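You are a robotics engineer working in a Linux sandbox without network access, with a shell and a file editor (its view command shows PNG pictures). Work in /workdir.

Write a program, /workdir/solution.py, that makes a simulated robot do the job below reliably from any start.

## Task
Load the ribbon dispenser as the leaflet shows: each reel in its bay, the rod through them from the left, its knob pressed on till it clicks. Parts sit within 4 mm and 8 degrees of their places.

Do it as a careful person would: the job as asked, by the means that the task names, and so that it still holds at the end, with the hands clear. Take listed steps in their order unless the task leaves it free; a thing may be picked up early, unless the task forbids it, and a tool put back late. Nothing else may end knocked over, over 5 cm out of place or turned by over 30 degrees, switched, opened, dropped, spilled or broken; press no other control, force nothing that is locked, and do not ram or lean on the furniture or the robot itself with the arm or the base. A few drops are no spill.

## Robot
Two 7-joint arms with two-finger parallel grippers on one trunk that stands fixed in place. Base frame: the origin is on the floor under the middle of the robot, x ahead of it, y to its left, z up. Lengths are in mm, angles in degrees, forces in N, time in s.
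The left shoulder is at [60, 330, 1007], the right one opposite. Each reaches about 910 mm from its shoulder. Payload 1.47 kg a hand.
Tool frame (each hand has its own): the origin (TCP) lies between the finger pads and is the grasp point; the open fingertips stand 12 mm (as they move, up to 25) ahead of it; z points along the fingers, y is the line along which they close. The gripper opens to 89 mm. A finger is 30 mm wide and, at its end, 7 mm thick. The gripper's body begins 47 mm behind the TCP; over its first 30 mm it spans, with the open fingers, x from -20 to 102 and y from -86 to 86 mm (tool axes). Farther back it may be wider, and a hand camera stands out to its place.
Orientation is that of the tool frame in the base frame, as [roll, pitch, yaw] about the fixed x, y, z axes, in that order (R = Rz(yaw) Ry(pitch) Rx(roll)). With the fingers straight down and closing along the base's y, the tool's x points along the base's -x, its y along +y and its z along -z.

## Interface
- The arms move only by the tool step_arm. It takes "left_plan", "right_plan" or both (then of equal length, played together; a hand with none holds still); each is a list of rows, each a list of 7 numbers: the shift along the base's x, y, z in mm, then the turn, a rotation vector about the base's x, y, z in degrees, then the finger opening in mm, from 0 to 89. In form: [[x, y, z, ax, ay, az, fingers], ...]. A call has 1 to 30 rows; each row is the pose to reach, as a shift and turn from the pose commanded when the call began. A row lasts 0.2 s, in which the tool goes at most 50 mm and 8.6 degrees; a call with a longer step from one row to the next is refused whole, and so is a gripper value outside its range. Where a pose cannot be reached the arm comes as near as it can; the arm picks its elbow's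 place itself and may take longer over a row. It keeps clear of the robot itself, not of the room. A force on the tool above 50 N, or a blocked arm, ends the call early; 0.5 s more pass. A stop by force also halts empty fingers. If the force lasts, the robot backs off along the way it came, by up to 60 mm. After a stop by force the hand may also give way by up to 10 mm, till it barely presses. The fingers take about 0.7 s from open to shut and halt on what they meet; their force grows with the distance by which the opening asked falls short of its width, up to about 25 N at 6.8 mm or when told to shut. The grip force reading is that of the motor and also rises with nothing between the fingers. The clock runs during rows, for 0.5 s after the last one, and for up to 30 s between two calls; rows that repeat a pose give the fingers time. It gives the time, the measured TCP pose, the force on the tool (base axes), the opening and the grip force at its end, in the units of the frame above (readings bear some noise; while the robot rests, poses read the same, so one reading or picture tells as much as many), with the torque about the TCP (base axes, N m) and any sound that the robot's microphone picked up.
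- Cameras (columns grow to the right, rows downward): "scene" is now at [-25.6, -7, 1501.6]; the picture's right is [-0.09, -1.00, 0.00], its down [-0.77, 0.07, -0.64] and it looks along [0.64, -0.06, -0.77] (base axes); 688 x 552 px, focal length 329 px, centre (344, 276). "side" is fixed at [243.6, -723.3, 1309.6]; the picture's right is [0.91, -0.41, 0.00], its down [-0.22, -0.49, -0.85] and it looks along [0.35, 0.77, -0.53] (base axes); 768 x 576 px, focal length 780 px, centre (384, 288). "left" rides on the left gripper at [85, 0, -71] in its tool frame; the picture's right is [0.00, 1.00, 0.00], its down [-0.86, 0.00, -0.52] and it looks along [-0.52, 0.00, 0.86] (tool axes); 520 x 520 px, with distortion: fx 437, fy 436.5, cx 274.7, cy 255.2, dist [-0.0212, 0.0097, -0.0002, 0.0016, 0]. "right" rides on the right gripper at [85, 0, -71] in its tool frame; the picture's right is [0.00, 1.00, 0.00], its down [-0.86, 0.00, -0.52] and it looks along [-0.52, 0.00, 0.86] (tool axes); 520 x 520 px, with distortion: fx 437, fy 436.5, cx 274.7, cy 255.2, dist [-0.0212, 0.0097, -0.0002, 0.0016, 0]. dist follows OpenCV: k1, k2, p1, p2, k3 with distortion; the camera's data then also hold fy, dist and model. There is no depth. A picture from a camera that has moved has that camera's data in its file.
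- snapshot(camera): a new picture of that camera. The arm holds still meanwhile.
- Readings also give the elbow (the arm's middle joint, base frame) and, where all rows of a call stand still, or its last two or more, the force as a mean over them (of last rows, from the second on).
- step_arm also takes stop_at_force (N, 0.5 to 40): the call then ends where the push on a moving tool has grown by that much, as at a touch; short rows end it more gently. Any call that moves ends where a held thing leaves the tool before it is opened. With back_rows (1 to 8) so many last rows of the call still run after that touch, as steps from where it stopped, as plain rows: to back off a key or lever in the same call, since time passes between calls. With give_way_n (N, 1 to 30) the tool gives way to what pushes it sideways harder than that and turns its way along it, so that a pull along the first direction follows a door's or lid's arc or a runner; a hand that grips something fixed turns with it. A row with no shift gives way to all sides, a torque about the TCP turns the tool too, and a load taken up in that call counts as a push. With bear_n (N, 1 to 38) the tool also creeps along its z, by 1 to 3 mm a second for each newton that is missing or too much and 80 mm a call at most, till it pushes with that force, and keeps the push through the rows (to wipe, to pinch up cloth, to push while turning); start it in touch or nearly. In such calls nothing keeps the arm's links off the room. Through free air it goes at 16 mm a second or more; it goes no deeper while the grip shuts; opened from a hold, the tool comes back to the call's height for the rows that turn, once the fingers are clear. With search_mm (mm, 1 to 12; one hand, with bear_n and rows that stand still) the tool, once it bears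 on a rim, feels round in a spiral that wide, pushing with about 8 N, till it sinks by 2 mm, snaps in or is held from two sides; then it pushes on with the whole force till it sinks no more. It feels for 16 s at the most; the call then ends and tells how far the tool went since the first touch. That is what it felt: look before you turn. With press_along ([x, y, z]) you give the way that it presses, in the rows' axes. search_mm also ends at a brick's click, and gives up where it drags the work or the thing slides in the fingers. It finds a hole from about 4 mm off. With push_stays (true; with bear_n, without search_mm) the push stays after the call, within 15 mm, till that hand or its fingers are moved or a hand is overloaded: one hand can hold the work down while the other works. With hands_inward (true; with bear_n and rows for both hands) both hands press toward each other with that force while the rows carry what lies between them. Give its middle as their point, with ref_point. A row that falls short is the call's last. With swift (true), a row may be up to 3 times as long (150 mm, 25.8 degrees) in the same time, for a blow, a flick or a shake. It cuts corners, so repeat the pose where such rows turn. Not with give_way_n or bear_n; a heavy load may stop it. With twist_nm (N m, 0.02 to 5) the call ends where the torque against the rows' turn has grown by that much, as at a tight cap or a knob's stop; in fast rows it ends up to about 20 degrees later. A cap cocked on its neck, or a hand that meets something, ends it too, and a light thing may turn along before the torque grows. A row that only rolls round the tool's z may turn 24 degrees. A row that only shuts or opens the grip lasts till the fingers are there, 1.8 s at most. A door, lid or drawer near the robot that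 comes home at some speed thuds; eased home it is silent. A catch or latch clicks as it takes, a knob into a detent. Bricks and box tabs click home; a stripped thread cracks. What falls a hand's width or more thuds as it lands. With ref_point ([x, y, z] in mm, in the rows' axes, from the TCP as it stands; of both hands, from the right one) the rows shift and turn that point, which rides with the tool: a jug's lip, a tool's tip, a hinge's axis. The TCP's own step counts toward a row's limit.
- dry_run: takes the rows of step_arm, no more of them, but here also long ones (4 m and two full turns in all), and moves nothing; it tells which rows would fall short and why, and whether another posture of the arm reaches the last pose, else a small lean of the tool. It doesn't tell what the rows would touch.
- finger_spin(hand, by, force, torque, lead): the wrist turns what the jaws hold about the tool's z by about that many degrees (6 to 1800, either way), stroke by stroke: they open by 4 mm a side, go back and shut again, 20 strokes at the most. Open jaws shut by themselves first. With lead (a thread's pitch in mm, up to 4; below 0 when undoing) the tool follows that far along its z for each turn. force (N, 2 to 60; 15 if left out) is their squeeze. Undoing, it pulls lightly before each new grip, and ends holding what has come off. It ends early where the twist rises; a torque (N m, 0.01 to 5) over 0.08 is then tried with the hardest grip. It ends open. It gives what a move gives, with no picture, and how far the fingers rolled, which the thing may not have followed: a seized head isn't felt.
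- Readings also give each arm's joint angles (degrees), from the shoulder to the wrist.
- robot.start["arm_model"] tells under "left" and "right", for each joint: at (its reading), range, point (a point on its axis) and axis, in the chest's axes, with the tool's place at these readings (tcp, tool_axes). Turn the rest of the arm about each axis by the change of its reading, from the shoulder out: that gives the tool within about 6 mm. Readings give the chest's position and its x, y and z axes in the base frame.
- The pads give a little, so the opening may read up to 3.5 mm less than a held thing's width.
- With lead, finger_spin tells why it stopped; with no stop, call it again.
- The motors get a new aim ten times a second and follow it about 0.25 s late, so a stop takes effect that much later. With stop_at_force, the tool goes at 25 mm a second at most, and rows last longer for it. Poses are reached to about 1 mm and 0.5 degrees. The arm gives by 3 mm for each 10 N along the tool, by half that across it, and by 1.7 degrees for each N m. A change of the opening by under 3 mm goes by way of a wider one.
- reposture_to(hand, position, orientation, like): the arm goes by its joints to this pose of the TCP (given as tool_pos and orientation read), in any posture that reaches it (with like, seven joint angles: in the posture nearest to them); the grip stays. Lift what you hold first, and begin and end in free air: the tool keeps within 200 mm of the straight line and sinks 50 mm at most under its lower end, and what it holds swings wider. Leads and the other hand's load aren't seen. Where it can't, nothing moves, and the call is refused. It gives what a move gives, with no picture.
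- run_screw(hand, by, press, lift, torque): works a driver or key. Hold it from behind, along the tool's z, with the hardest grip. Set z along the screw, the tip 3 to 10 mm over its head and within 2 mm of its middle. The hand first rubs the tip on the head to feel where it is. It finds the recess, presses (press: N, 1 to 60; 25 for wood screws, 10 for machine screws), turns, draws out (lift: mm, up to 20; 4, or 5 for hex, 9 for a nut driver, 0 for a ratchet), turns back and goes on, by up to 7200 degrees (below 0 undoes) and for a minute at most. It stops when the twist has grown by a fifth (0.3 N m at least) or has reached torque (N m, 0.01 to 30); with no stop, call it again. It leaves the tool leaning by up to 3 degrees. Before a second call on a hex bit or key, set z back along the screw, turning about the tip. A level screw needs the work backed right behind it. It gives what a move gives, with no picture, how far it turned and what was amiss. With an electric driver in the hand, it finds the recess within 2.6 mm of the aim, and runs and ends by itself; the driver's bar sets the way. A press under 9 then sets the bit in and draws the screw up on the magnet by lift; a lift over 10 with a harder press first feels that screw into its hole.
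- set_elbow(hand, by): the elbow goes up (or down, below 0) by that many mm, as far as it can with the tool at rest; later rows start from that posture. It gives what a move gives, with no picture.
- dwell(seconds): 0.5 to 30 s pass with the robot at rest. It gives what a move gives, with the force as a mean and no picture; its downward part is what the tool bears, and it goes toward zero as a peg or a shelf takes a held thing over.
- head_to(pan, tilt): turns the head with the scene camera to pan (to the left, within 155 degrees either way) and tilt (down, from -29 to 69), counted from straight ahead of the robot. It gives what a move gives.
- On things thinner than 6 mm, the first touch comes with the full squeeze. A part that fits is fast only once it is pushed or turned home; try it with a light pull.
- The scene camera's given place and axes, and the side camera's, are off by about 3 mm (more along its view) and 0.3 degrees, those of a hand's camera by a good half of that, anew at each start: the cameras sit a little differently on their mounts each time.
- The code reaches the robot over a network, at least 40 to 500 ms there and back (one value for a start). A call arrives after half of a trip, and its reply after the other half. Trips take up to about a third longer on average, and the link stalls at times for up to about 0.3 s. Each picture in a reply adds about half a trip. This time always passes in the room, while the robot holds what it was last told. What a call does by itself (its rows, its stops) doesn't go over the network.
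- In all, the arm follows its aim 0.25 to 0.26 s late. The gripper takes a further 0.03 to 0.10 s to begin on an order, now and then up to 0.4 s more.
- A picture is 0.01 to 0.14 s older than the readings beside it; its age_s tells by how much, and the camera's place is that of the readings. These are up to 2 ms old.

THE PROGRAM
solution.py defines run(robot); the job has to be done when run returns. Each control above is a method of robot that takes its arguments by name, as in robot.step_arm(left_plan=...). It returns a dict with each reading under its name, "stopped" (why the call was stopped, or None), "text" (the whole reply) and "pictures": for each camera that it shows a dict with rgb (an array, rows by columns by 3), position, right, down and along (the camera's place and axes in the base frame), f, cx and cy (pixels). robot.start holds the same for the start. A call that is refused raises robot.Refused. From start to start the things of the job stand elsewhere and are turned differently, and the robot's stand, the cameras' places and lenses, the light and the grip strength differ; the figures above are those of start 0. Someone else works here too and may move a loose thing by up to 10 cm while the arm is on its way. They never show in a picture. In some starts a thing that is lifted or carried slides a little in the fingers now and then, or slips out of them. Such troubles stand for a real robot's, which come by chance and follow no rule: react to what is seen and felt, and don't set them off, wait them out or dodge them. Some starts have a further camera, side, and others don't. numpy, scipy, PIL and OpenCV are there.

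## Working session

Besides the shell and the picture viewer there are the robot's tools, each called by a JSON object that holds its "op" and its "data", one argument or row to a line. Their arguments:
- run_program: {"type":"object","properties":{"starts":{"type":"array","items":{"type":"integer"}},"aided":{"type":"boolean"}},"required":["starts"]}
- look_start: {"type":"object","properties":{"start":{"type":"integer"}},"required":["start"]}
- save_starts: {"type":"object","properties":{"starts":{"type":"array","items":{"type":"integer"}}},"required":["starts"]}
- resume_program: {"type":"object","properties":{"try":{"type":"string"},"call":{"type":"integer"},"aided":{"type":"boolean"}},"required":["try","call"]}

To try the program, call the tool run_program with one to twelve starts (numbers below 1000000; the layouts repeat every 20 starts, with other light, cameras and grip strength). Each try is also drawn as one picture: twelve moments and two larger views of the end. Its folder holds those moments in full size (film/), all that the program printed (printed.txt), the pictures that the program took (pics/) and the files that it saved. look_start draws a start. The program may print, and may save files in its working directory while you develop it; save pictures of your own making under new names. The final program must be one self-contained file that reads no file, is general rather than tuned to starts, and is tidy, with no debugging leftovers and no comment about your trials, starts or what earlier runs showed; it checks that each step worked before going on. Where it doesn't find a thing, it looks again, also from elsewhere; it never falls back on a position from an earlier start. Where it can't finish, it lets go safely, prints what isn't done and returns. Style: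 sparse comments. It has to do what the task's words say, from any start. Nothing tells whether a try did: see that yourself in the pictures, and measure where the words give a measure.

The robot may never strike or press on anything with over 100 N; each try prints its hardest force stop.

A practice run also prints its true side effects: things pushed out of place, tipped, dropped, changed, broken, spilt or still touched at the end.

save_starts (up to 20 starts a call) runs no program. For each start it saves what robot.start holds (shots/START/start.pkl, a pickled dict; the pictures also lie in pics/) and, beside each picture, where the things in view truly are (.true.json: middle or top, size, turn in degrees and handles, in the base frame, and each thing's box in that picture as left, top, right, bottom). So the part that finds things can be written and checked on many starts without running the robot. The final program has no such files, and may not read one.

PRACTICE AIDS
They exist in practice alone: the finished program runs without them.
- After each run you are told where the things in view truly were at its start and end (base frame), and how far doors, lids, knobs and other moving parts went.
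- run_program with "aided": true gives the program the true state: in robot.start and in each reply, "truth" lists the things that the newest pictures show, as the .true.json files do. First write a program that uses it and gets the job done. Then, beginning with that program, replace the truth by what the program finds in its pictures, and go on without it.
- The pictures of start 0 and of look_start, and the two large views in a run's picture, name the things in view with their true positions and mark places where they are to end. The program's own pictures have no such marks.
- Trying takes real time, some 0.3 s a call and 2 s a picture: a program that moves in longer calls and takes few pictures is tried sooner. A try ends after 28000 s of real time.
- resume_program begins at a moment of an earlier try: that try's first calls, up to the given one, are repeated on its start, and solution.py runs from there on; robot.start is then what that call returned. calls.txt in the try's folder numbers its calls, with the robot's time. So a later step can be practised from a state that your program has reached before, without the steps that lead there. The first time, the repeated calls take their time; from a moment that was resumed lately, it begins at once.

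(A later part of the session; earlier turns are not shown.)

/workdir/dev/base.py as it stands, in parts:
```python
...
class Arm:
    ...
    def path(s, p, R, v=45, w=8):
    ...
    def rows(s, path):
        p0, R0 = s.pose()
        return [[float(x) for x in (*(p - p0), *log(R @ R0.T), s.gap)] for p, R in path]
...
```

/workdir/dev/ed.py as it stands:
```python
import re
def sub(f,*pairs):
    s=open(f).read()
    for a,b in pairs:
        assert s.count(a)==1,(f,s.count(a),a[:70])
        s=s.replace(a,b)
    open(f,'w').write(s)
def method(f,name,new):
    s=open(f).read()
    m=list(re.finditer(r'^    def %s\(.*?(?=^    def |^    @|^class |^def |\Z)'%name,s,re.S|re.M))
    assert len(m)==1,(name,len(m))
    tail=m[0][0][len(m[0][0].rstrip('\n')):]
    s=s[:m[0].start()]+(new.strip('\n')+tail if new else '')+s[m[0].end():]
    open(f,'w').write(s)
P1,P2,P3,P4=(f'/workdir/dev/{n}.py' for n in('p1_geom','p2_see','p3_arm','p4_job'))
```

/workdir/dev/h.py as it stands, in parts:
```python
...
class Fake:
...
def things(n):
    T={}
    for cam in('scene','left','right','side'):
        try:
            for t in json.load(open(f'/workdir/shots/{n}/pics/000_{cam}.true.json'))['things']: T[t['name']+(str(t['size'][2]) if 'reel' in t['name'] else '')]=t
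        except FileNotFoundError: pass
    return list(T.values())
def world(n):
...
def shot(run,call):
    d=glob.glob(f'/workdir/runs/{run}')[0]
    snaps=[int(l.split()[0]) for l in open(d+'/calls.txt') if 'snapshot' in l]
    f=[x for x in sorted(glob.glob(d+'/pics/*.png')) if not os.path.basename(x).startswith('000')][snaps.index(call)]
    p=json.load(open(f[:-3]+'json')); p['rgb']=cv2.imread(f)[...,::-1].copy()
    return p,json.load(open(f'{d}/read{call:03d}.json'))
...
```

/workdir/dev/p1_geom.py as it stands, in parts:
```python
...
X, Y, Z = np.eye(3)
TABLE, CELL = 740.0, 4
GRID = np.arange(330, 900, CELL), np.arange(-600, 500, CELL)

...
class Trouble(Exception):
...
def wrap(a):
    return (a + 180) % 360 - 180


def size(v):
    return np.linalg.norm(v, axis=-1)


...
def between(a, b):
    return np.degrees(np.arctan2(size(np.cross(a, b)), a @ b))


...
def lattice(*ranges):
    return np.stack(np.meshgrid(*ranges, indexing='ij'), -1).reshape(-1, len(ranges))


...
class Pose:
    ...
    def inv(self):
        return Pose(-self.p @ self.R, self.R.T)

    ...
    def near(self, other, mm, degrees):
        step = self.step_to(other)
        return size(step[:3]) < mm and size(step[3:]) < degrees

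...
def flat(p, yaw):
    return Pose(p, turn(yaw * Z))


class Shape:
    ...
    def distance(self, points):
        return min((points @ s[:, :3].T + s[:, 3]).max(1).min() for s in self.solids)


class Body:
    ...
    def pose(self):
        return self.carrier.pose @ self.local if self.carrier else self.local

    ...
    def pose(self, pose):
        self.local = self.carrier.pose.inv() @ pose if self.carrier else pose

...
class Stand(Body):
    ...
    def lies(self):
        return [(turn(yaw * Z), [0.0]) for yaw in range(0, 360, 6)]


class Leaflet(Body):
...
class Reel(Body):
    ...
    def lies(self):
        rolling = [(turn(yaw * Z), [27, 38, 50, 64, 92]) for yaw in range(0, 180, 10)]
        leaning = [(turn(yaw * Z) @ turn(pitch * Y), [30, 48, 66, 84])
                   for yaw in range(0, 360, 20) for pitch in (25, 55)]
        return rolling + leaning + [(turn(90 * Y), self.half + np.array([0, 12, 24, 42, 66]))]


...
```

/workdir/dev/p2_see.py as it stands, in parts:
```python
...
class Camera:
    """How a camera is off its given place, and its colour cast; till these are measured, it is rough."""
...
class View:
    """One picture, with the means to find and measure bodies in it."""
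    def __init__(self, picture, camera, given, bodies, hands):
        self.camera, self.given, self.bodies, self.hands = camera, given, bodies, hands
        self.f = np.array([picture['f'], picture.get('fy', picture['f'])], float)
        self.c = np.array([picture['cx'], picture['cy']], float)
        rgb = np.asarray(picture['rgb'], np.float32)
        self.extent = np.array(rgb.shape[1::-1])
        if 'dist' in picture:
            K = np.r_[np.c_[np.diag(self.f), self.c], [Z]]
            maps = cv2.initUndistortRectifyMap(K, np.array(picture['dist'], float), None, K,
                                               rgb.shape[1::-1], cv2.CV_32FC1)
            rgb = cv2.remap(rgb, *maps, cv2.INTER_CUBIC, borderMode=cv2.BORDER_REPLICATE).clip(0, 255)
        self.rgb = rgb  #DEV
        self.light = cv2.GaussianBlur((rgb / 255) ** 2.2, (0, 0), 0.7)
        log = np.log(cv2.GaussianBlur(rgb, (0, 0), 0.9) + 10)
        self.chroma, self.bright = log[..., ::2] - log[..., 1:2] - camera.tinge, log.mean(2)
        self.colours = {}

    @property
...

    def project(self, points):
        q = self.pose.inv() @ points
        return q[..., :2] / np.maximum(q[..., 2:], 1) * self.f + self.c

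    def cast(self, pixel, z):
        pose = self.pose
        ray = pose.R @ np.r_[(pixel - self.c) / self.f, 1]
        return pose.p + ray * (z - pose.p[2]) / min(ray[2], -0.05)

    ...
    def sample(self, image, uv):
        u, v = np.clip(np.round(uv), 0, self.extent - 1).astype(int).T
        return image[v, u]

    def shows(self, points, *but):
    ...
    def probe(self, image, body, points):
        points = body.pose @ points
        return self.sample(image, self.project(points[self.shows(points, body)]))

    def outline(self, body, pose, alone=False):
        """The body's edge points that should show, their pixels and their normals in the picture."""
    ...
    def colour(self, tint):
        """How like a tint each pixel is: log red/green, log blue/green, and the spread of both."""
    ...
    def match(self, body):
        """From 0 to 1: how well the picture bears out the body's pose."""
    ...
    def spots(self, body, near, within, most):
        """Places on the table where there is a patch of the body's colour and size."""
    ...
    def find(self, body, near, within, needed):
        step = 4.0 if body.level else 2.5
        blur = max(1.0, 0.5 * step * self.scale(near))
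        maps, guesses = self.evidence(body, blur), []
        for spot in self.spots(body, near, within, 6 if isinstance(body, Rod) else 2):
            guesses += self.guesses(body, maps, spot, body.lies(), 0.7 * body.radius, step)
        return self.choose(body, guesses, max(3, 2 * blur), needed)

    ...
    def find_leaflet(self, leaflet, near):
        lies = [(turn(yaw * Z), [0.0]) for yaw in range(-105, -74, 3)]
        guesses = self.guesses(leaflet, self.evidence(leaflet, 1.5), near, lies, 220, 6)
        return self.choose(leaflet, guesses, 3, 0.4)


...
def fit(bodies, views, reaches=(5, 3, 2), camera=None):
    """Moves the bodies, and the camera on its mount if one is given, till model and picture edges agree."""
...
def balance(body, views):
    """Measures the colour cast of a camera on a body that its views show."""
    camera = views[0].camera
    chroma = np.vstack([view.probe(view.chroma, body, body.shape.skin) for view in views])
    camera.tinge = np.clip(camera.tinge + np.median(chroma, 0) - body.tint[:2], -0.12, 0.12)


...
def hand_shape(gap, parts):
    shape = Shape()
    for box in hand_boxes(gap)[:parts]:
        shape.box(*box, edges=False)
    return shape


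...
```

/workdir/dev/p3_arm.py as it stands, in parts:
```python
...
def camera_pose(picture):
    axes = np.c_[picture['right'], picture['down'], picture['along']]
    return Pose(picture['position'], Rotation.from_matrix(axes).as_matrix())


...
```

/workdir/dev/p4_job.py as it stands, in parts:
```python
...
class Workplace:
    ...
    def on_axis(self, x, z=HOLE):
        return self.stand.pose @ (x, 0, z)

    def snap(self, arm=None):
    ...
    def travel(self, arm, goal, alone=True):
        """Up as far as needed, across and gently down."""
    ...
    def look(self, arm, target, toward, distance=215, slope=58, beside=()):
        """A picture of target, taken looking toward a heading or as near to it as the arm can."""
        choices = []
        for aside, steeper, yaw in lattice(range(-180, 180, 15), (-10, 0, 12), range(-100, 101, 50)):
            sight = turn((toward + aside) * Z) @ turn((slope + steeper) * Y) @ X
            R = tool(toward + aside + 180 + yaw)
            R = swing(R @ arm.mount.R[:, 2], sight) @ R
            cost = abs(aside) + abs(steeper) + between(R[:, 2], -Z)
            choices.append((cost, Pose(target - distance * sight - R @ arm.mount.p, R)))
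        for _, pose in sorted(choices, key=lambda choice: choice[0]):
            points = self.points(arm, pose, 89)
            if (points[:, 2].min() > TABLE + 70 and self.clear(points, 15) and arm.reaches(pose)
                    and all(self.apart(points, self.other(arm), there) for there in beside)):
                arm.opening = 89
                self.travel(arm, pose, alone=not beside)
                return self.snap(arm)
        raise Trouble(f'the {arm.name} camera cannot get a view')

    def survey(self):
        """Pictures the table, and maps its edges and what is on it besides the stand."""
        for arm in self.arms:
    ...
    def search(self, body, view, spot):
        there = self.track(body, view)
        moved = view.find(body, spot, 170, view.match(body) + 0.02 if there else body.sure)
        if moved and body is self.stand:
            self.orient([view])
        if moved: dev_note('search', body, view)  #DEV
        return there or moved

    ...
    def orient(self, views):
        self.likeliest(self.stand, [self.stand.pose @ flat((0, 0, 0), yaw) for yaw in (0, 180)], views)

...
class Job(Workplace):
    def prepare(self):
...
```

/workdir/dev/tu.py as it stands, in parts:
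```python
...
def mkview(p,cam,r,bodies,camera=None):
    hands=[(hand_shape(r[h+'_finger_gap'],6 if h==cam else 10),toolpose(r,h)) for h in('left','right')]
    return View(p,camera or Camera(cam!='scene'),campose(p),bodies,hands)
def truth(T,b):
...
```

View /workdir/v/a.png

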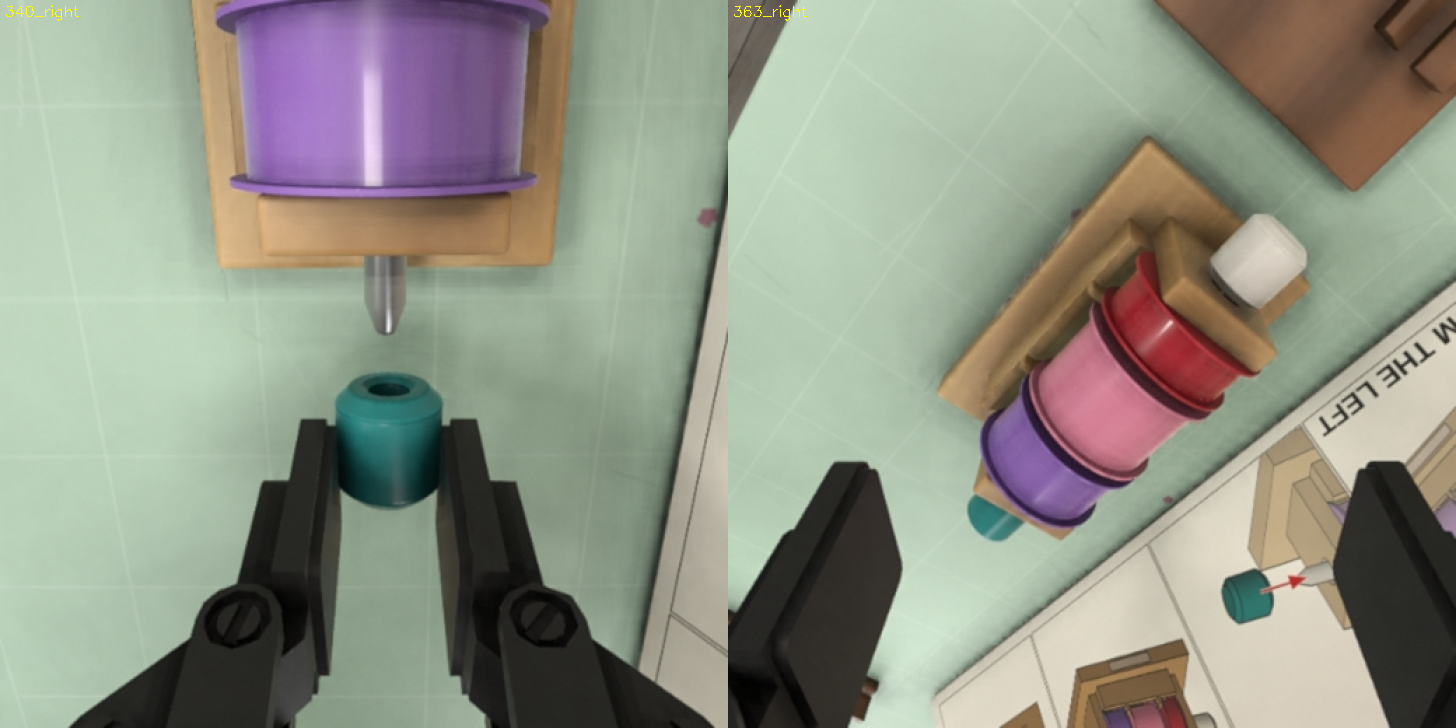

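View /workdir/v/b.png

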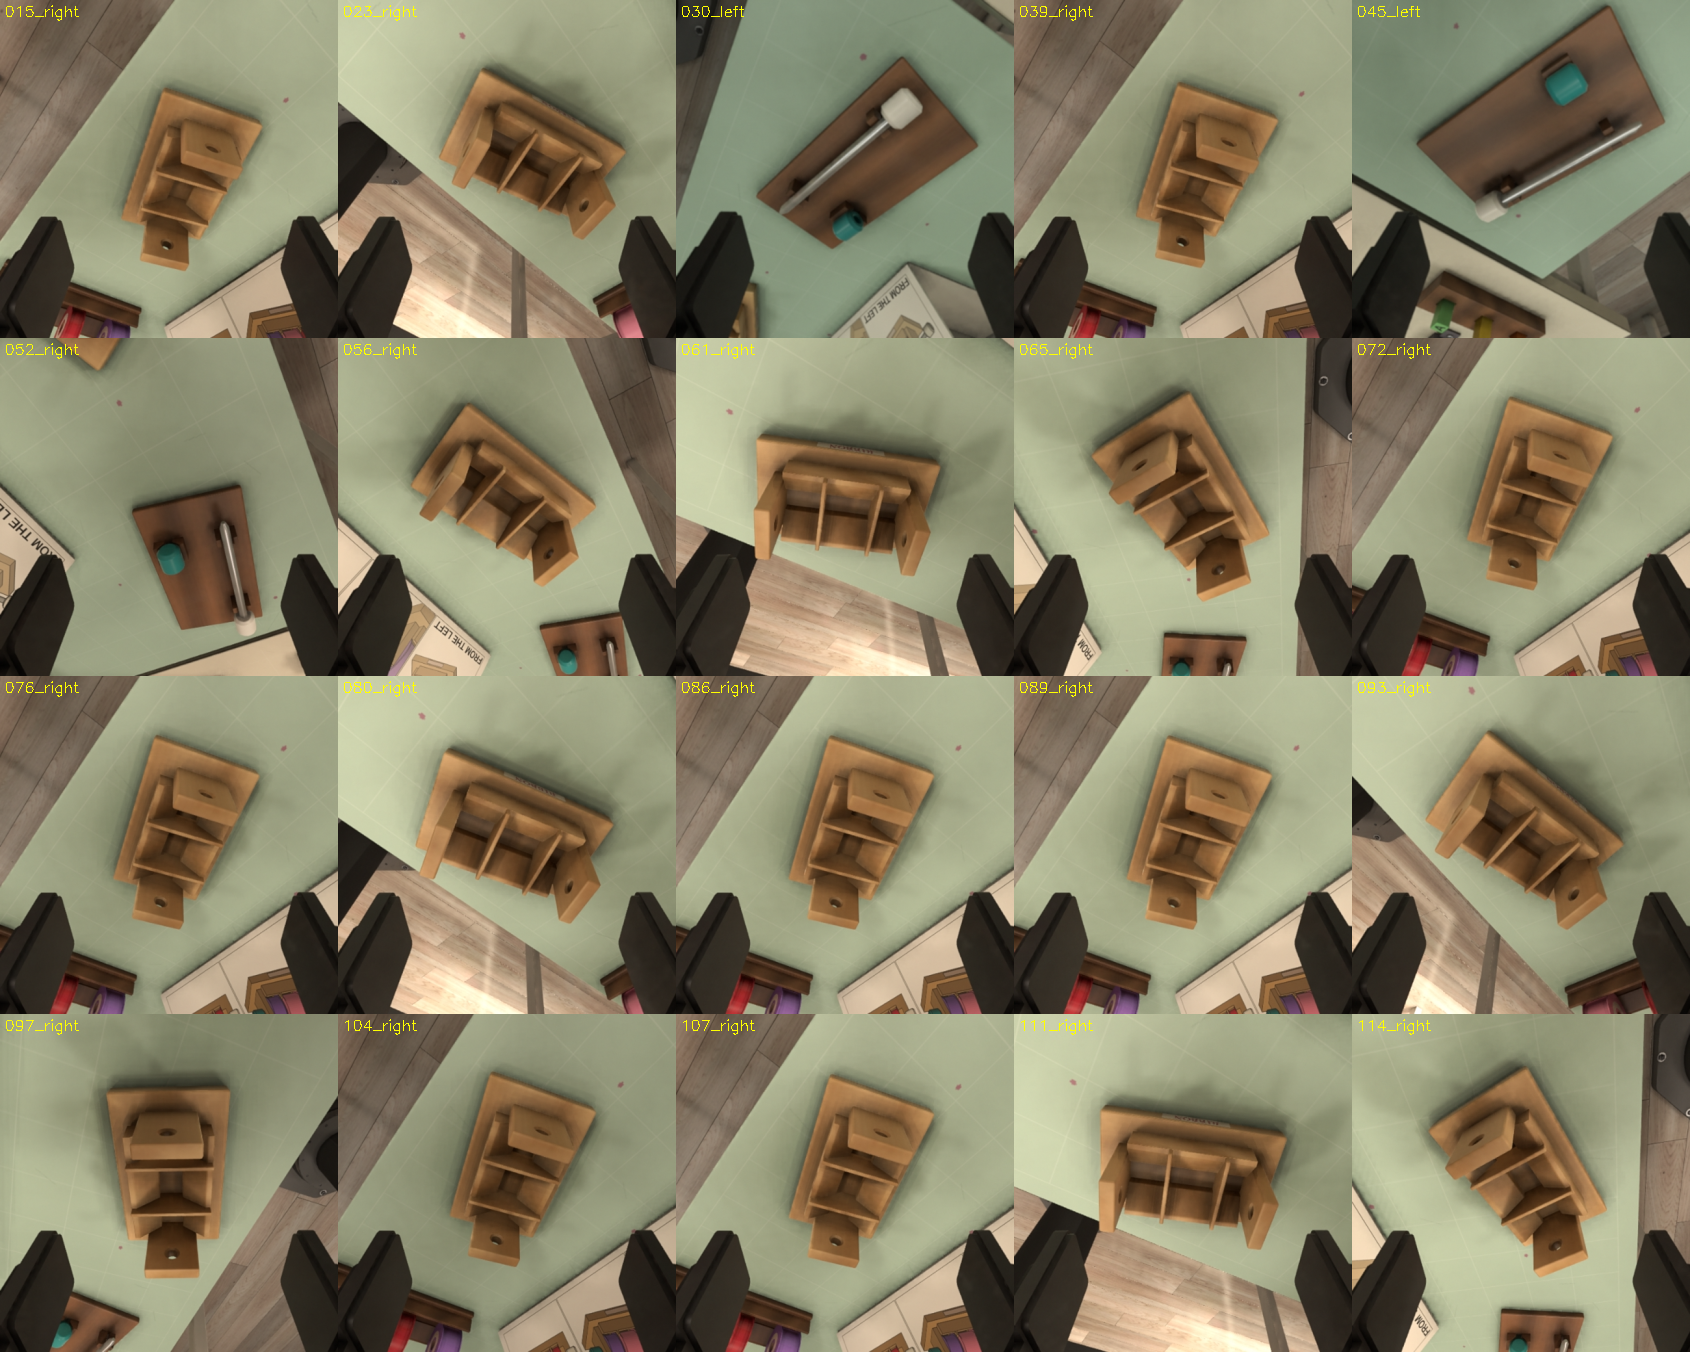

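View /workdir/v/c.png

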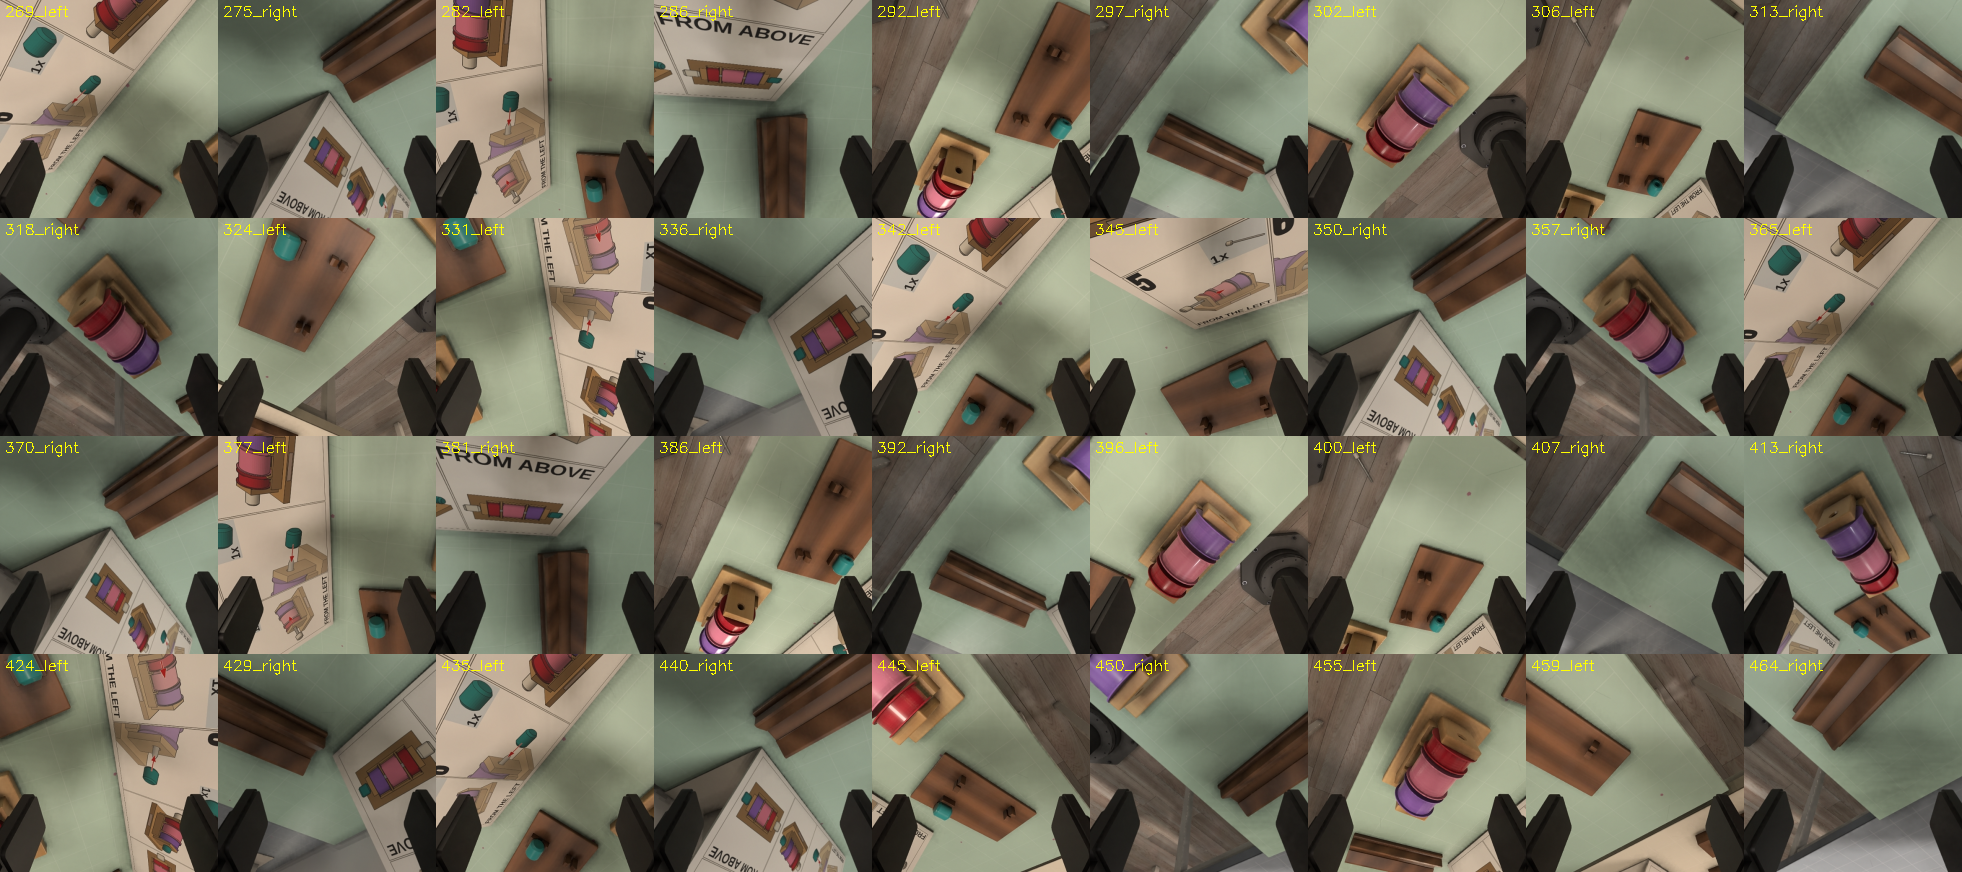

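```bash
cd /workdir; cat > dev/t38.py <<'E'
from h import *
def load(f):
    p=json.load(open(f[:-3]+'json')); p['rgb']=cv2.imread(f)[...,::-1].copy(); return p
j=world(14); mount={a.name:a.mount for a in j.arms}
def view(f,bodies,cam=None):
    p=load(f); g=camera_pose(p); h='left' if 'left' in f else 'right'
    return View(p,cam or Camera(True),g,bodies,[(hand_shape(89,6),g@mount[h].inv())])
if __name__=='__main__':
    s=j.stand
    for f in sorted(glob.glob('/workdir/runs/043_start6014/pics/*_right.png'))[2:20]:
        v=view(f,[s]); s.pose=flat((600,-90,TABLE),111); fit([s],[v],(8,5,2))
        c=v.probe(v.chroma,s,s.shape.skin)
        if not len(c): continue
        m=v.match(s); like=v.probe(v.colour(s.tint),s,s.shape.skin).mean(); v.colours[s.tint]=np.ones_like(v.bright)
        print(os.path.basename(f),s.pose.p,f'match {m:.2f} edges only {v.match(s):.2f} like {like:.2f}',np.median(c,0).round(2).tolist())
    f=sorted(glob.glob('/workdir/runs/043_start6011/pics/*_right.png'))[-1]
    s.pose=flat((610,-15,TABLE),-90)
    for b in j.bodies[1:6]: b.carrier=s; b.local=b.place
    v=view(f,j.bodies[:6]); fit([s],[v],(8,5,2))
    for d in (-8,0,8):
        j.knob.local=j.knob.place@flat((0,0,0),d); fit([j.knob],[v],(5,3,2)); print(d,j.knob.local.p,wrap(j.knob.local.yaw-180),between(j.knob.local.axis,-X),v.match(j.knob))
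E
python dev/t38.py
```

```text
015_right.png [600.56 -93.49 737.79] match 0.52 edges only 0.55 like 0.46 [0.32, -0.46]
023_right.png [597.19 -92.   737.15] match 0.53 edges only 0.53 like 0.56 [0.31, -0.42]
039_right.png [600.43 -93.59 737.53] match 0.53 edges only 0.55 like 0.47 [0.31, -0.46]
052_right.png [601.57 -90.03 740.02] match 0.59 edges only 0.59 like 1.00 [0.27, -0.41]
056_right.png [602.46 -89.28 737.7 ] match 0.53 edges only 0.53 like 0.69 [0.3, -0.42]
061_right.png [596.98 -91.11 737.92] match 0.53 edges only 0.53 like 0.62 [0.3, -0.43]
065_right.png [601.66 -88.1  737.54] match 0.52 edges only 0.52 like 0.71 [0.3, -0.41]
072_right.png [600.43 -93.58 737.6 ] match 0.58 edges only 0.58 like 0.55 [0.31, -0.44]
076_right.png [600.57 -93.63 737.26] match 0.58 edges only 0.58 like 0.53 [0.31, -0.44]
080_right.png [597.1  -91.61 737.52] match 0.57 edges only 0.57 like 0.58 [0.3, -0.43]
086_right.png [600.58 -93.5  737.54] match 0.59 edges only 0.59 like 0.53 [0.31, -0.44]
089_right.png [600.56 -93.5  737.56] match 0.59 edges only 0.59 like 0.53 [0.31, -0.45]
093_right.png [597.26 -92.4  737.44] match 0.55 edges only 0.55 like 0.60 [0.3, -0.43]
097_right.png [600.16 -87.96 737.96] match 0.57 edges only 0.57 like 0.82 [0.29, -0.4]
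104_right.png [600.67 -93.74 737.37] match 0.58 edges only 0.58 like 0.52 [0.31, -0.44]
107_right.png [600.55 -93.58 737.33] match 0.58 edges only 0.58 like 0.54 [0.31, -0.44]
111_right.png [597.12 -90.77 737.69] match 0.53 edges only 0.53 like 0.59 [0.31, -0.42]
114_right.png [601.6  -88.49 737.66] match 0.52 edges only 0.52 like 0.70 [0.3, -0.41]
-8 [69.48  0.98 49.97] 0.24182339621239635 2.7931747541706557 0.8068236804967945
0 [69.    0.71 50.33] 0.5266678610507256 0.7963742584005786 0.814560373337815
8 [69.15  0.81 50.26] 0.5623473846672482 2.9673991014553933 0.8052222816141749
```

```bash
cd /workdir; cat > dev/t39.py <<'E'
from t38 import *
s=j.stand; D='/workdir/runs/043_start6014/pics/'
for b in j.bodies[1:6]: b.local=None
def note(what,b,*vs): print('   ',what,b.pose.p,round(b.pose.yaw,1),[round(v.match(b),2) for v in vs])
builtins.dev_note=note; builtins.dev_print=lambda *a:print('   ',*a)
s.pose=flat((590,-85,TABLE),-90)
for n in ('015','023','039','056','061','065','072','076','080','086','089','093','097'):
    v=view(D+n+'_right.png',j.bodies); print(n,'spots',[p.round() for p in v.spots(s,j.on_axis(0,25),170,4)])
    print('  ->',j.search(s,v,j.on_axis(0,25)))
E
python dev/t39.py
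```

```text
015 spots [array([582., -47., 765.])]
    track [586.38 -83.19 740.08] -89.8 [np.float64(0.16)]
  -> False
023 spots [array([604., -45., 765.]), array([477., -74., 765.])]
    track [590.57 -83.42 744.75] -89.4 [np.float64(0.2)]
  -> False
039 spots [array([582., -47., 765.])]
    track [586.84 -83.88 740.43] -89.6 [np.float64(0.17)]
  -> False
056 spots [array([ 611., -126.,  765.])]
    track [588.03 -84.11 742.72] -90.5 [np.float64(0.15)]
    likeliest [0.36 0.32]
    search [605.14 -96.73 737.93] -69.2 [np.float64(0.36)]
  -> True
061 spots [array([614., -61., 765.]), array([ 447., -107.,  765.])]
    track [604.25 -96.77 738.66] -69.3 [np.float64(0.27)]
    likeliest [0.53 0.44]
    search [596.98 -91.11 737.92] 111.0 [np.float64(0.53)]
  -> True
065 spots [array([ 610., -129.,  765.])]
    track [598.06 -89.47 737.48] 111.1 [np.float64(0.32)]
  -> False
072 spots [array([582., -47., 765.])]
    track [600.43 -93.59 737.59] 110.7 [np.float64(0.58)]
  -> True
076 spots [array([581., -46., 765.])]
    track [600.57 -93.63 737.26] 110.7 [np.float64(0.58)]
  -> True
080 spots [array([607., -50., 765.]), array([486., -89., 765.])]
    track [597.1  -91.61 737.52] 111.0 [np.float64(0.57)]
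  -> True
086 spots [array([582., -47., 765.])]
    track [600.58 -93.5  737.54] 110.7 [np.float64(0.59)]
  -> True
089 spots [array([582., -47., 765.])]
    track [600.56 -93.5  737.56] 110.7 [np.float64(0.59)]
  -> True
093 spots [array([602., -45., 765.])]
    track [597.26 -92.4  737.44] 111.0 [np.float64(0.55)]
  -> True
097 spots [array([ 612., -127.,  765.])]
    track [593.77 -90.62 738.18] 110.7 [np.float64(0.27)]
    likeliest [0.4  0.34]
    search [602.85 -94.84 737.43] -69.2 [np.float64(0.4)]
  -> True
```

```bash
cd /workdir; ls shots | wc -l; cat > dev/t40.py <<'E'
from h import *
from tu import truth, mkview
out=[]
for d in sorted(os.listdir('/workdir/shots'),key=int):
    st=pickle.load(open(f'/workdir/shots/{d}/start.pkl','rb')); T=things(d); s=Stand(); s.local=truth(T,s)
    if not s.local: continue
    for cam in('left','right','side','scene'):
        if cam not in st['pictures']: continue
        v=mkview(st['pictures'][cam],cam,st,[s]); c=v.probe(v.chroma,s,s.shape.skin)
        if len(c)>20: out.append((cam,*(np.median(c,0)-s.tint[:2])))
for cams in(('left','right'),('side',),('scene',)):
    a=np.array([o[1:] for o in out if o[0] in cams]); print(cams,len(a),a.mean(0).round(3).tolist(),a.std(0).round(3).tolist(),a.min(0).round(3).tolist(),a.max(0).round(3).tolist(),np.corrcoef(a.T)[0,1])
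E
python dev/t40.py; ls runs/*/pics -d | wc -l;  for d in runs/*/pics; do n=$(ls $d | wc -l); [ $n -gt 20 ] && echo -n "$d:$n "; done
```

```text
20
('left', 'right') 17 [0.009, -0.021] [0.026, 0.034] [-0.025, -0.077] [0.059, 0.049] -0.6488095520996796
('side',) 19 [-0.005, -0.009] [0.042, 0.047] [-0.108, -0.085] [0.056, 0.069] -0.8188039717068917
('scene',) 20 [-0.002, -0.001] [0.028, 0.037] [-0.045, -0.063] [0.051, 0.059] -0.5104322123748795
17
runs/041_start0/pics:162 runs/041_start6/pics:194 runs/041_start9/pics:260 runs/042_start6001/pics:40 runs/042_start6002/pics:30 runs/043_start6010/pics:190 runs/043_start6011/pics:132 runs/043_start6012/pics:124 runs/043_start6013/pics:144 runs/043_start6014/pics:224 runs/043_start6015/pics:118 runs/043_start6016/pics:134 runs/043_start6017/pics:150 runs/043_start6018/pics:124 runs/043_start6019/pics:144 
```

```bash
cd /workdir; cat > dev/t41.py <<'E'
from t38 import *
from multiprocessing import Pool
ENDS={6010:(630,-41),6011:(610,-15),6012:(586,-52),6013:(602,-26),6014:(606,-23),6015:(574,-69),6016:(634,0),6017:(575,-69),6018:(628,-14),6019:(671,1),0:(555,-93),6:(602,-27),9:(583,-11),6001:(526,12),6002:(617,5)}
def collect():
    from tu import truth
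    out=[]
    for d in sorted(glob.glob('/workdir/runs/04[123]_*')):
        n=int(d.split('start')[1]); s=Stand(); got={'left':0,'right':0}
        for f in [f for f in sorted(glob.glob(d+'/pics/*.png')) if 'left' in f or 'right' in f][4:14]:
            h='left' if 'left' in f else 'right'
            v=view(f,[s]); v.colours[s.tint]=np.ones_like(v.bright)
            for s.local in (truth(things(n%20),s),flat((*ENDS[n],TABLE),-90)):
                if size(v.project(s.pose@(25*Z))-v.c)>70 or got[h]>2: continue
                fit([s],[v],(14,8,5,2))
                if v.match(s)>0.45: out.append((f,s.pose.p,s.pose.yaw,np.median(v.probe(v.chroma,s,s.shape.skin),0)-s.tint[:2])); got[h]+=1; break
    pickle.dump(out,open('/workdir/v/stands.pkl','wb')); return out
def one(a):
    (f,p0,yaw,off),cast,wide,span=a
    s=Stand(); s.tint=(*s.tint[:2],*(wide*np.array(s.tint[2:])))
    p=load(f); g=camera_pose(p); c=(np.array(cast)-off)*(1.08,1.18)
    p['rgb']=np.clip(p['rgb']*np.exp([c[0],0,c[1]]),0,255)
    v=View(p,Camera(True),g,[s],[(hand_shape(89,6),g@mount['left' if 'left' in f else 'right'].inv())])
    sp=v.spots(s,p0+25*Z,170,2); d=min([size((q-p0)[:2]) for q in sp]+[999])
    if span is None: return d
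    old=v.guesses; v.guesses=lambda b,m,sp,l,_,st:old(b,m,sp,l,span,st)
    if not v.find(s,p0+25*Z,170,s.sure): return 'none'
    j.stand=s; j.bodies=[s]; j.orient([v])
    return 'ok' if s.pose.near(flat(p0,yaw),3,2) else 'off' if size(s.pose.p-p0)<15 else 'far'
if __name__=='__main__':
    S=collect(); print(len(S)); a=np.array([s[3] for s in S]); print(a.mean(0).tolist(),a.std(0).tolist())
    with Pool(2) as P:
        for cast in((0,0),(.1,-.12),(.15,-.18),(-.1,.12),(-.15,.18),(.08,.08),(-.08,-.08)):
            print(cast,*[f'| x{w}: '+str(np.percentile(P.map(one,[(s,cast,w,None) for s in S]),[50,90,100]).round()) for w in(1,1.4,1.8,2.2)],flush=True)
E
time python dev/t41.py
```

```text
75
[0.023555703163147004, -0.033567147254943794] [0.030944848288737923, 0.040387456216074334]
(0, 0) | x1: [25. 32. 38.] | x1.4: [24. 29. 33.] | x1.8: [25. 30. 33.] | x2.2: [27. 31. 33.]
(0.1, -0.12) | x1: [ 45.  51. 999.] | x1.4: [41. 48. 57.] | x1.8: [ 38.  48. 999.] | x2.2: [ 40. 999. 999.]
(0.15, -0.18) | x1: [999. 999. 999.] | x1.4: [999. 999. 999.] | x1.8: [999. 999. 999.] | x2.2: [999. 999. 999.]
(-0.1, 0.12) | x1: [13. 22. 27.] | x1.4: [19. 25. 28.] | x1.8: [21. 26. 28.] | x2.2: [22. 28. 29.]
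(-0.15, 0.18) | x1: [21. 38. 50.] | x1.4: [13. 22. 30.] | x1.8: [16. 22. 28.] | x2.2: [20. 26. 29.]
(0.08, 0.08) | x1: [33. 41. 46.] | x1.4: [26. 32. 39.] | x1.8: [26. 31. 36.] | x2.2: [26. 31. 35.]
(-0.08, -0.08) | x1: [21. 30. 37.] | x1.4: [23. 28. 32.] | x1.8: [24. 29. 31.] | x2.2: [26. 31. 32.]
real	2m8.512s
user	3m54.645s
sys	0m5.831s
```

```bash
cd /workdir; cat > dev/t42.py <<'E'
from t38 import *
from tu import truth
def tt(v,near):
    cells = lattice(*[np.arange(-120, 121, 6)] * 2, [0]) + (*near[:2], TABLE)
    c = v.sample(v.chroma, v.project(cells[v.shows(cells)]))
    return np.median(c[c[:, 0] <= np.percentile(c[:, 0], 40)],0)
S=pickle.load(open('/workdir/v/stands.pkl','rb')); O={}; rows=[]
for f,p0,yaw,off in S:
    d=os.path.dirname(f)
    if d not in O:
        p=load(sorted(glob.glob(d+'/*scene.png'))[1]); L=Leaflet(); cam=Camera()
        v=View(p,cam,camera_pose(p),[L],[]); v.find_leaflet(L,p0+150*X); balance(L,[v]); O[d]=View(p,cam,camera_pose(p),[L],[])
    v=view(f,O[d].bodies); rows.append([*off,*tt(v,p0),*tt(O[d],p0)])
a=np.array(rows); np.set_printoptions(precision=3)
print('cast sd',a[:,:2].std(0)); e=a[:,2:4]-a[:,:2]; print('table nominal',e.mean(0),e.std(0),e.min(0),e.max(0))
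e=e-a[:,4:]; print('via overview',e.mean(0),e.std(0),e.min(0),e.max(0))
E
time python dev/t42.py
```

```text
cast sd [0.031 0.04 ]
table nominal [-0.12  -0.106] [0.014 0.018] [-0.145 -0.144] [-0.091 -0.066]
via overview [-0.017  0.019] [0.014 0.017] [-0.048 -0.01 ] [0.013 0.061]
real	0m6.008s
user	0m9.020s
sys	0m0.332s
```

```bash
cd /workdir/dev; grep -n "chroma\|tinge\|colours" p2_see.py p3_arm.py p4_job.py p0_dev.py; python - <<'E'
from ed import *
sub(P2,('''        self.chroma, self.bright = log[..., ::2] - log[..., 1:2] - camera.tinge, log.mean(2)
        self.colours = {}
''','''        self.raw, self.bright = log[..., ::2] - log[..., 1:2], log.mean(2)
        self.untinge(camera.tinge)
'''),
('''    def project(self, points):
''','''    def untinge(self, tinge):
        self.chroma, self.colours = self.raw - np.clip(tinge, -0.18, 0.18), {}

    def project(self, points):
'''),
('''    camera = views[0].camera
    chroma = np.vstack([view.probe(view.chroma, body, body.shape.skin) for view in views])
    camera.tinge = np.clip(camera.tinge + np.median(chroma, 0) - body.tint[:2], -0.12, 0.12)
''','''    raw = np.vstack([view.probe(view.raw, body, body.shape.skin) for view in views])
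    views[0].camera.tinge = np.median(raw, 0) - body.tint[:2]
'''),
("        step = 4.0 if body.level else 2.5\n","        step, span = (4.0, body.radius) if body.level else (2.5, 0.7 * body.radius)\n"),
("body.lies(), 0.7 * body.radius, step)","body.lies(), span, step)"))
method(P2,'table','''
    def table_tint(self, near):
        """The colour of the table top round a point, as this camera renders it."""
        cells = lattice(*[np.arange(-120, 121, 6)] * 2, [0]) + (*near[:2], TABLE)
        raw = self.sample(self.raw, self.project(cells[self.shows(cells)]))
        if len(raw) < 50:
            raise Trouble('the table does not show')
        return np.median(raw[raw[:, 0] <= np.percentile(raw[:, 0], 40)], 0)

    def table(self, near):
        return size((self.raw - self.table_tint(near)) / (0.08, 0.12)) < 1
''')
sub(P1,("TABLE, CELL = 740.0, 4\n","TABLE, TABLE_TINT, CELL = 740.0, (-0.12, -0.105), 4\n"))
sub(P4,('''                self.travel(arm, pose, alone=not beside)
                return self.snap(arm)
''','''                self.travel(arm, pose, alone=not beside)
                view = self.snap(arm)
                if arm.camera.rough:
                    view.untinge(view.table_tint(target) - TABLE_TINT)
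                return view
'''))
E
cat > t43.py <<'E'
from t38 import *
from multiprocessing import Pool
import collections
def one(a):
    (f,p0,yaw,off),cast=a
    s=Stand(); p=load(f); g=camera_pose(p); c=(np.array(cast)-off)*(1.08,1.18) if cast else (0,0)
    p['rgb']=np.clip(p['rgb']*np.exp([c[0],0,c[1]]),0,255)
    v=View(p,Camera(True),g,[s],[(hand_shape(89,6),g@mount['left' if 'left' in f else 'right'].inv())])
    s.pose=flat(p0+(10,5,0),-90); v.untinge(v.table_tint(p0)-TABLE_TINT)
    j.stand=s; j.bodies=[s]
    if not j.search(s,v,p0+25*Z): return 'none'
    return 'ok' if s.pose.near(flat(p0,yaw),3,2) else f'{f[14:]} {v.match(s):.2f} {(s.pose.p-p0).round()} {wrap(s.pose.yaw-yaw):.0f}'
if __name__=='__main__':
    S=pickle.load(open('/workdir/v/stands.pkl','rb'))
    with Pool(2) as P:
        for cast in(None,(.15,-.18),(-.15,.18),(.08,.08),(-.08,-.08)):
            print(cast,collections.Counter(P.map(one,[(s,cast) for s in S])),flush=True)
E
time python t43.py
```

```text
p2_see.py:8:        self.error, self.tinge, self.rough = Pose(), np.zeros(2), rough
p2_see.py:28:        self.chroma, self.bright = log[..., ::2] - log[..., 1:2] - camera.tinge, log.mean(2)
p2_see.py:29:        self.colours = {}
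p2_see.py:94:        if tint not in self.colours:
p2_see.py:95:            like = np.clip(2 - size((self.chroma - tint[:2]) / tint[2:]), 0, 1)
p2_see.py:98:            self.colours[tint] = like.astype(np.float32)
p2_see.py:99:        return self.colours[tint]
p2_see.py:104:        chroma = self.sample(self.chroma, self.project(cells[self.shows(cells)]))
p2_see.py:105:        if len(chroma) < 50:
p2_see.py:107:        greenest = chroma[chroma[:, 0] <= np.percentile(chroma[:, 0], 40)]
p2_see.py:108:        return size((self.chroma - np.median(greenest, 0)) / (0.08, 0.12)) < 1
p2_see.py:152:        feature = np.dstack([self.bright, 1.5 * self.chroma]).astype(np.float32)
p2_see.py:275:    chroma = np.vstack([view.probe(view.chroma, body, body.shape.skin) for view in views])
p2_see.py:276:    camera.tinge = np.clip(camera.tinge + np.median(chroma, 0) - body.tint[:2], -0.12, 0.12)
None Counter({'ok': 75})
(0.15, -0.18) Counter({'ok': 75})
(-0.15, 0.18) Counter({'ok': 75})
(0.08, 0.08) Counter({'ok': 75})
(-0.08, -0.08) Counter({'ok': 75})
real	4m43.045s
user	9m12.218s
sys	0m4.151s
```

```bash
cd /workdir/dev; cat > t44.py <<'E'
from t38 import *
from tu import truth
from multiprocessing import Pool
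def prep(p,n):
    j=Job(Fake(n%20)); hands=[(hand_shape(89,10),a.rest) for a in j.arms]
    j.snap=lambda arm=None:View(p,j.head_camera,camera_pose(p),j.bodies,hands)
    j.park=lambda arm:None; j.link=lambda *a,**k:None
    for a in j.arms: a.fingers=lambda g:None; a.straighten=lambda:None
    j.prepare(); return j
def one(d):
    n=int(d.split('start')[1]); f=sorted(glob.glob(d+'/pics/*scene.png'))[1]; j0=prep(load(f),n); out=[]
    for cast in((0,0),(.12,-.14),(-.12,.14),(.06,.06),(-.06,-.06)):
        p=load(f); c=(np.array(cast)-j0.head_camera.tinge)*1.06; p['rgb']=np.clip(p['rgb']*np.exp([c[0],0,c[1]]),0,255)
        try: k=prep(p,n); out.append(f'{size((k.stand.pose.p-truth(things(n%20),k.stand).p)[:2]):.0f}/{size(k.leaflet.pose.p-j0.leaflet.pose.p):.0f}')
        except Trouble: out.append('FAIL')
    return n,j0.head_camera.tinge.round(2).tolist(),out
if __name__=='__main__':
    for r in Pool(2).map(one,sorted(glob.glob('/workdir/runs/04[123]_*'))): print(*r)
E
time python t44.py
cat > t45.py <<'E'
from t44 import *
D='/workdir/runs/043_start6010/pics/'
k=prep(load(sorted(glob.glob(D+'*scene.png'))[1]),10); print(k.leaflet.pose.p)
k.stand.pose=flat((630,-41,TABLE),-90)
for b in k.reels: b.carrier=k.stand; b.local=b.place
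def one(f):
    v=view(f,k.bodies); spot=v.cast(v.c,TABLE+22); k.rod.local=None
    try: v.untinge(v.table_tint(spot)-TABLE_TINT)
    except Trouble: pass
    if v.find(k.rod,spot,170,0.3): return os.path.basename(f),k.rod.pose.p,round(k.rod.pose.yaw),round(v.match(k.rod),2),[len(v.outline(k.rod,k.rod.pose,a)[0]) for a in(0,1)],round(k.leaflet.shape.distance(k.leaflet.pose.inv()@k.rod.pose@k.rod.shape.corners))
if __name__=='__main__':
    for r in Pool(2).map(one,[f for f in sorted(glob.glob(D+'*.png')) if 'left' in f or 'right' in f][-38:]):
        if r: print(*r)
E
time python t45.py
```

```text
0 [0.01, 0.0] ['19/0', '19/0', '18/0', '19/0', '19/0']
6 [0.04, -0.01] ['27/0', '27/0', '27/0', '27/0', '27/0']
9 [-0.02, 0.05] ['17/0', '22/0', '17/0', '17/0', '17/0']
6001 [-0.0, -0.01] ['16/0', '16/0', '14/0', '16/0', '16/0']
6002 [0.05, -0.08] ['7/0', '7/6', '7/7', '7/0', '7/0']
6010 [0.01, 0.0] ['29/0', '29/0', '33/0', '33/0', '29/0']
6011 [0.01, -0.01] ['37/0', '33/0', '38/0', '37/0', '33/0']
6012 [-0.01, -0.02] ['25/0', '32/1', '25/0', '25/0', '25/0']
6013 [0.01, 0.02] ['27/0', '23/0', '27/0', '27/0', '27/0']
6014 [0.02, -0.06] ['19/0', '19/0', '15/0', '18/0', '19/0']
6015 [0.01, -0.0] ['26/0', '26/0', '31/0', '26/0', '26/0']
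6016 [0.0, 0.0] ['11/0', '11/0', '16/12', '11/11', '11/12']
6017 [0.05, -0.04] ['30/0', '26/1', '30/0', '30/0', '30/0']
6018 [0.01, -0.04] ['24/0', '21/0', '24/0', '24/0', '24/0']
6019 [-0.04, 0.02] ['26/0', '26/0', '26/0', '26/0', '26/0']
[800.28 -49.11 740.  ]
269_left.png [815.7   68.16 774.29] 18 0.35 [69, 205] -51
275_right.png [ 796.7  -242.05  744.73] 89 0.45 [152, 203] -5
282_left.png [810.83 160.26 751.18] -94 0.39 [133, 201] -10
286_right.png [ 817.42 -138.62  782.19] 90 0.34 [56, 203] -7
324_left.png [567.75 249.   761.53] -95 0.34 [210, 210] 207
331_left.png [802.03 112.17 778.02] 95 0.3 [70, 204] 7
336_right.png [ 799.85 -236.47  748.7 ] 88 0.45 [119, 204] -8
342_left.png [808.89  58.47 794.28] 37 0.35 [104, 202] -24
345_left.png [816.09  68.97 770.81] -6 0.46 [55, 206] -16
365_left.png [813.77  63.98 790.53] 39 0.32 [99, 204] -15
377_left.png [817.54 165.95 747.82] -105 0.33 [144, 200] -8
424_left.png [809.61 110.61 753.74] 85 0.31 [53, 205] -10
429_right.png [ 799.88 -235.65  744.24] 90 0.43 [140, 206] -7
435_left.png [815.67  68.01 775.28] 18 0.35 [74, 206] -54
445_left.png [550.6  118.02 769.89] -91 0.36 [165, 200] 224
real	0m25.903s
user	0m49.133s
sys	0m1.299s

real	0m23.430s
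user	0m43.783s
sys	0m0.335s
```

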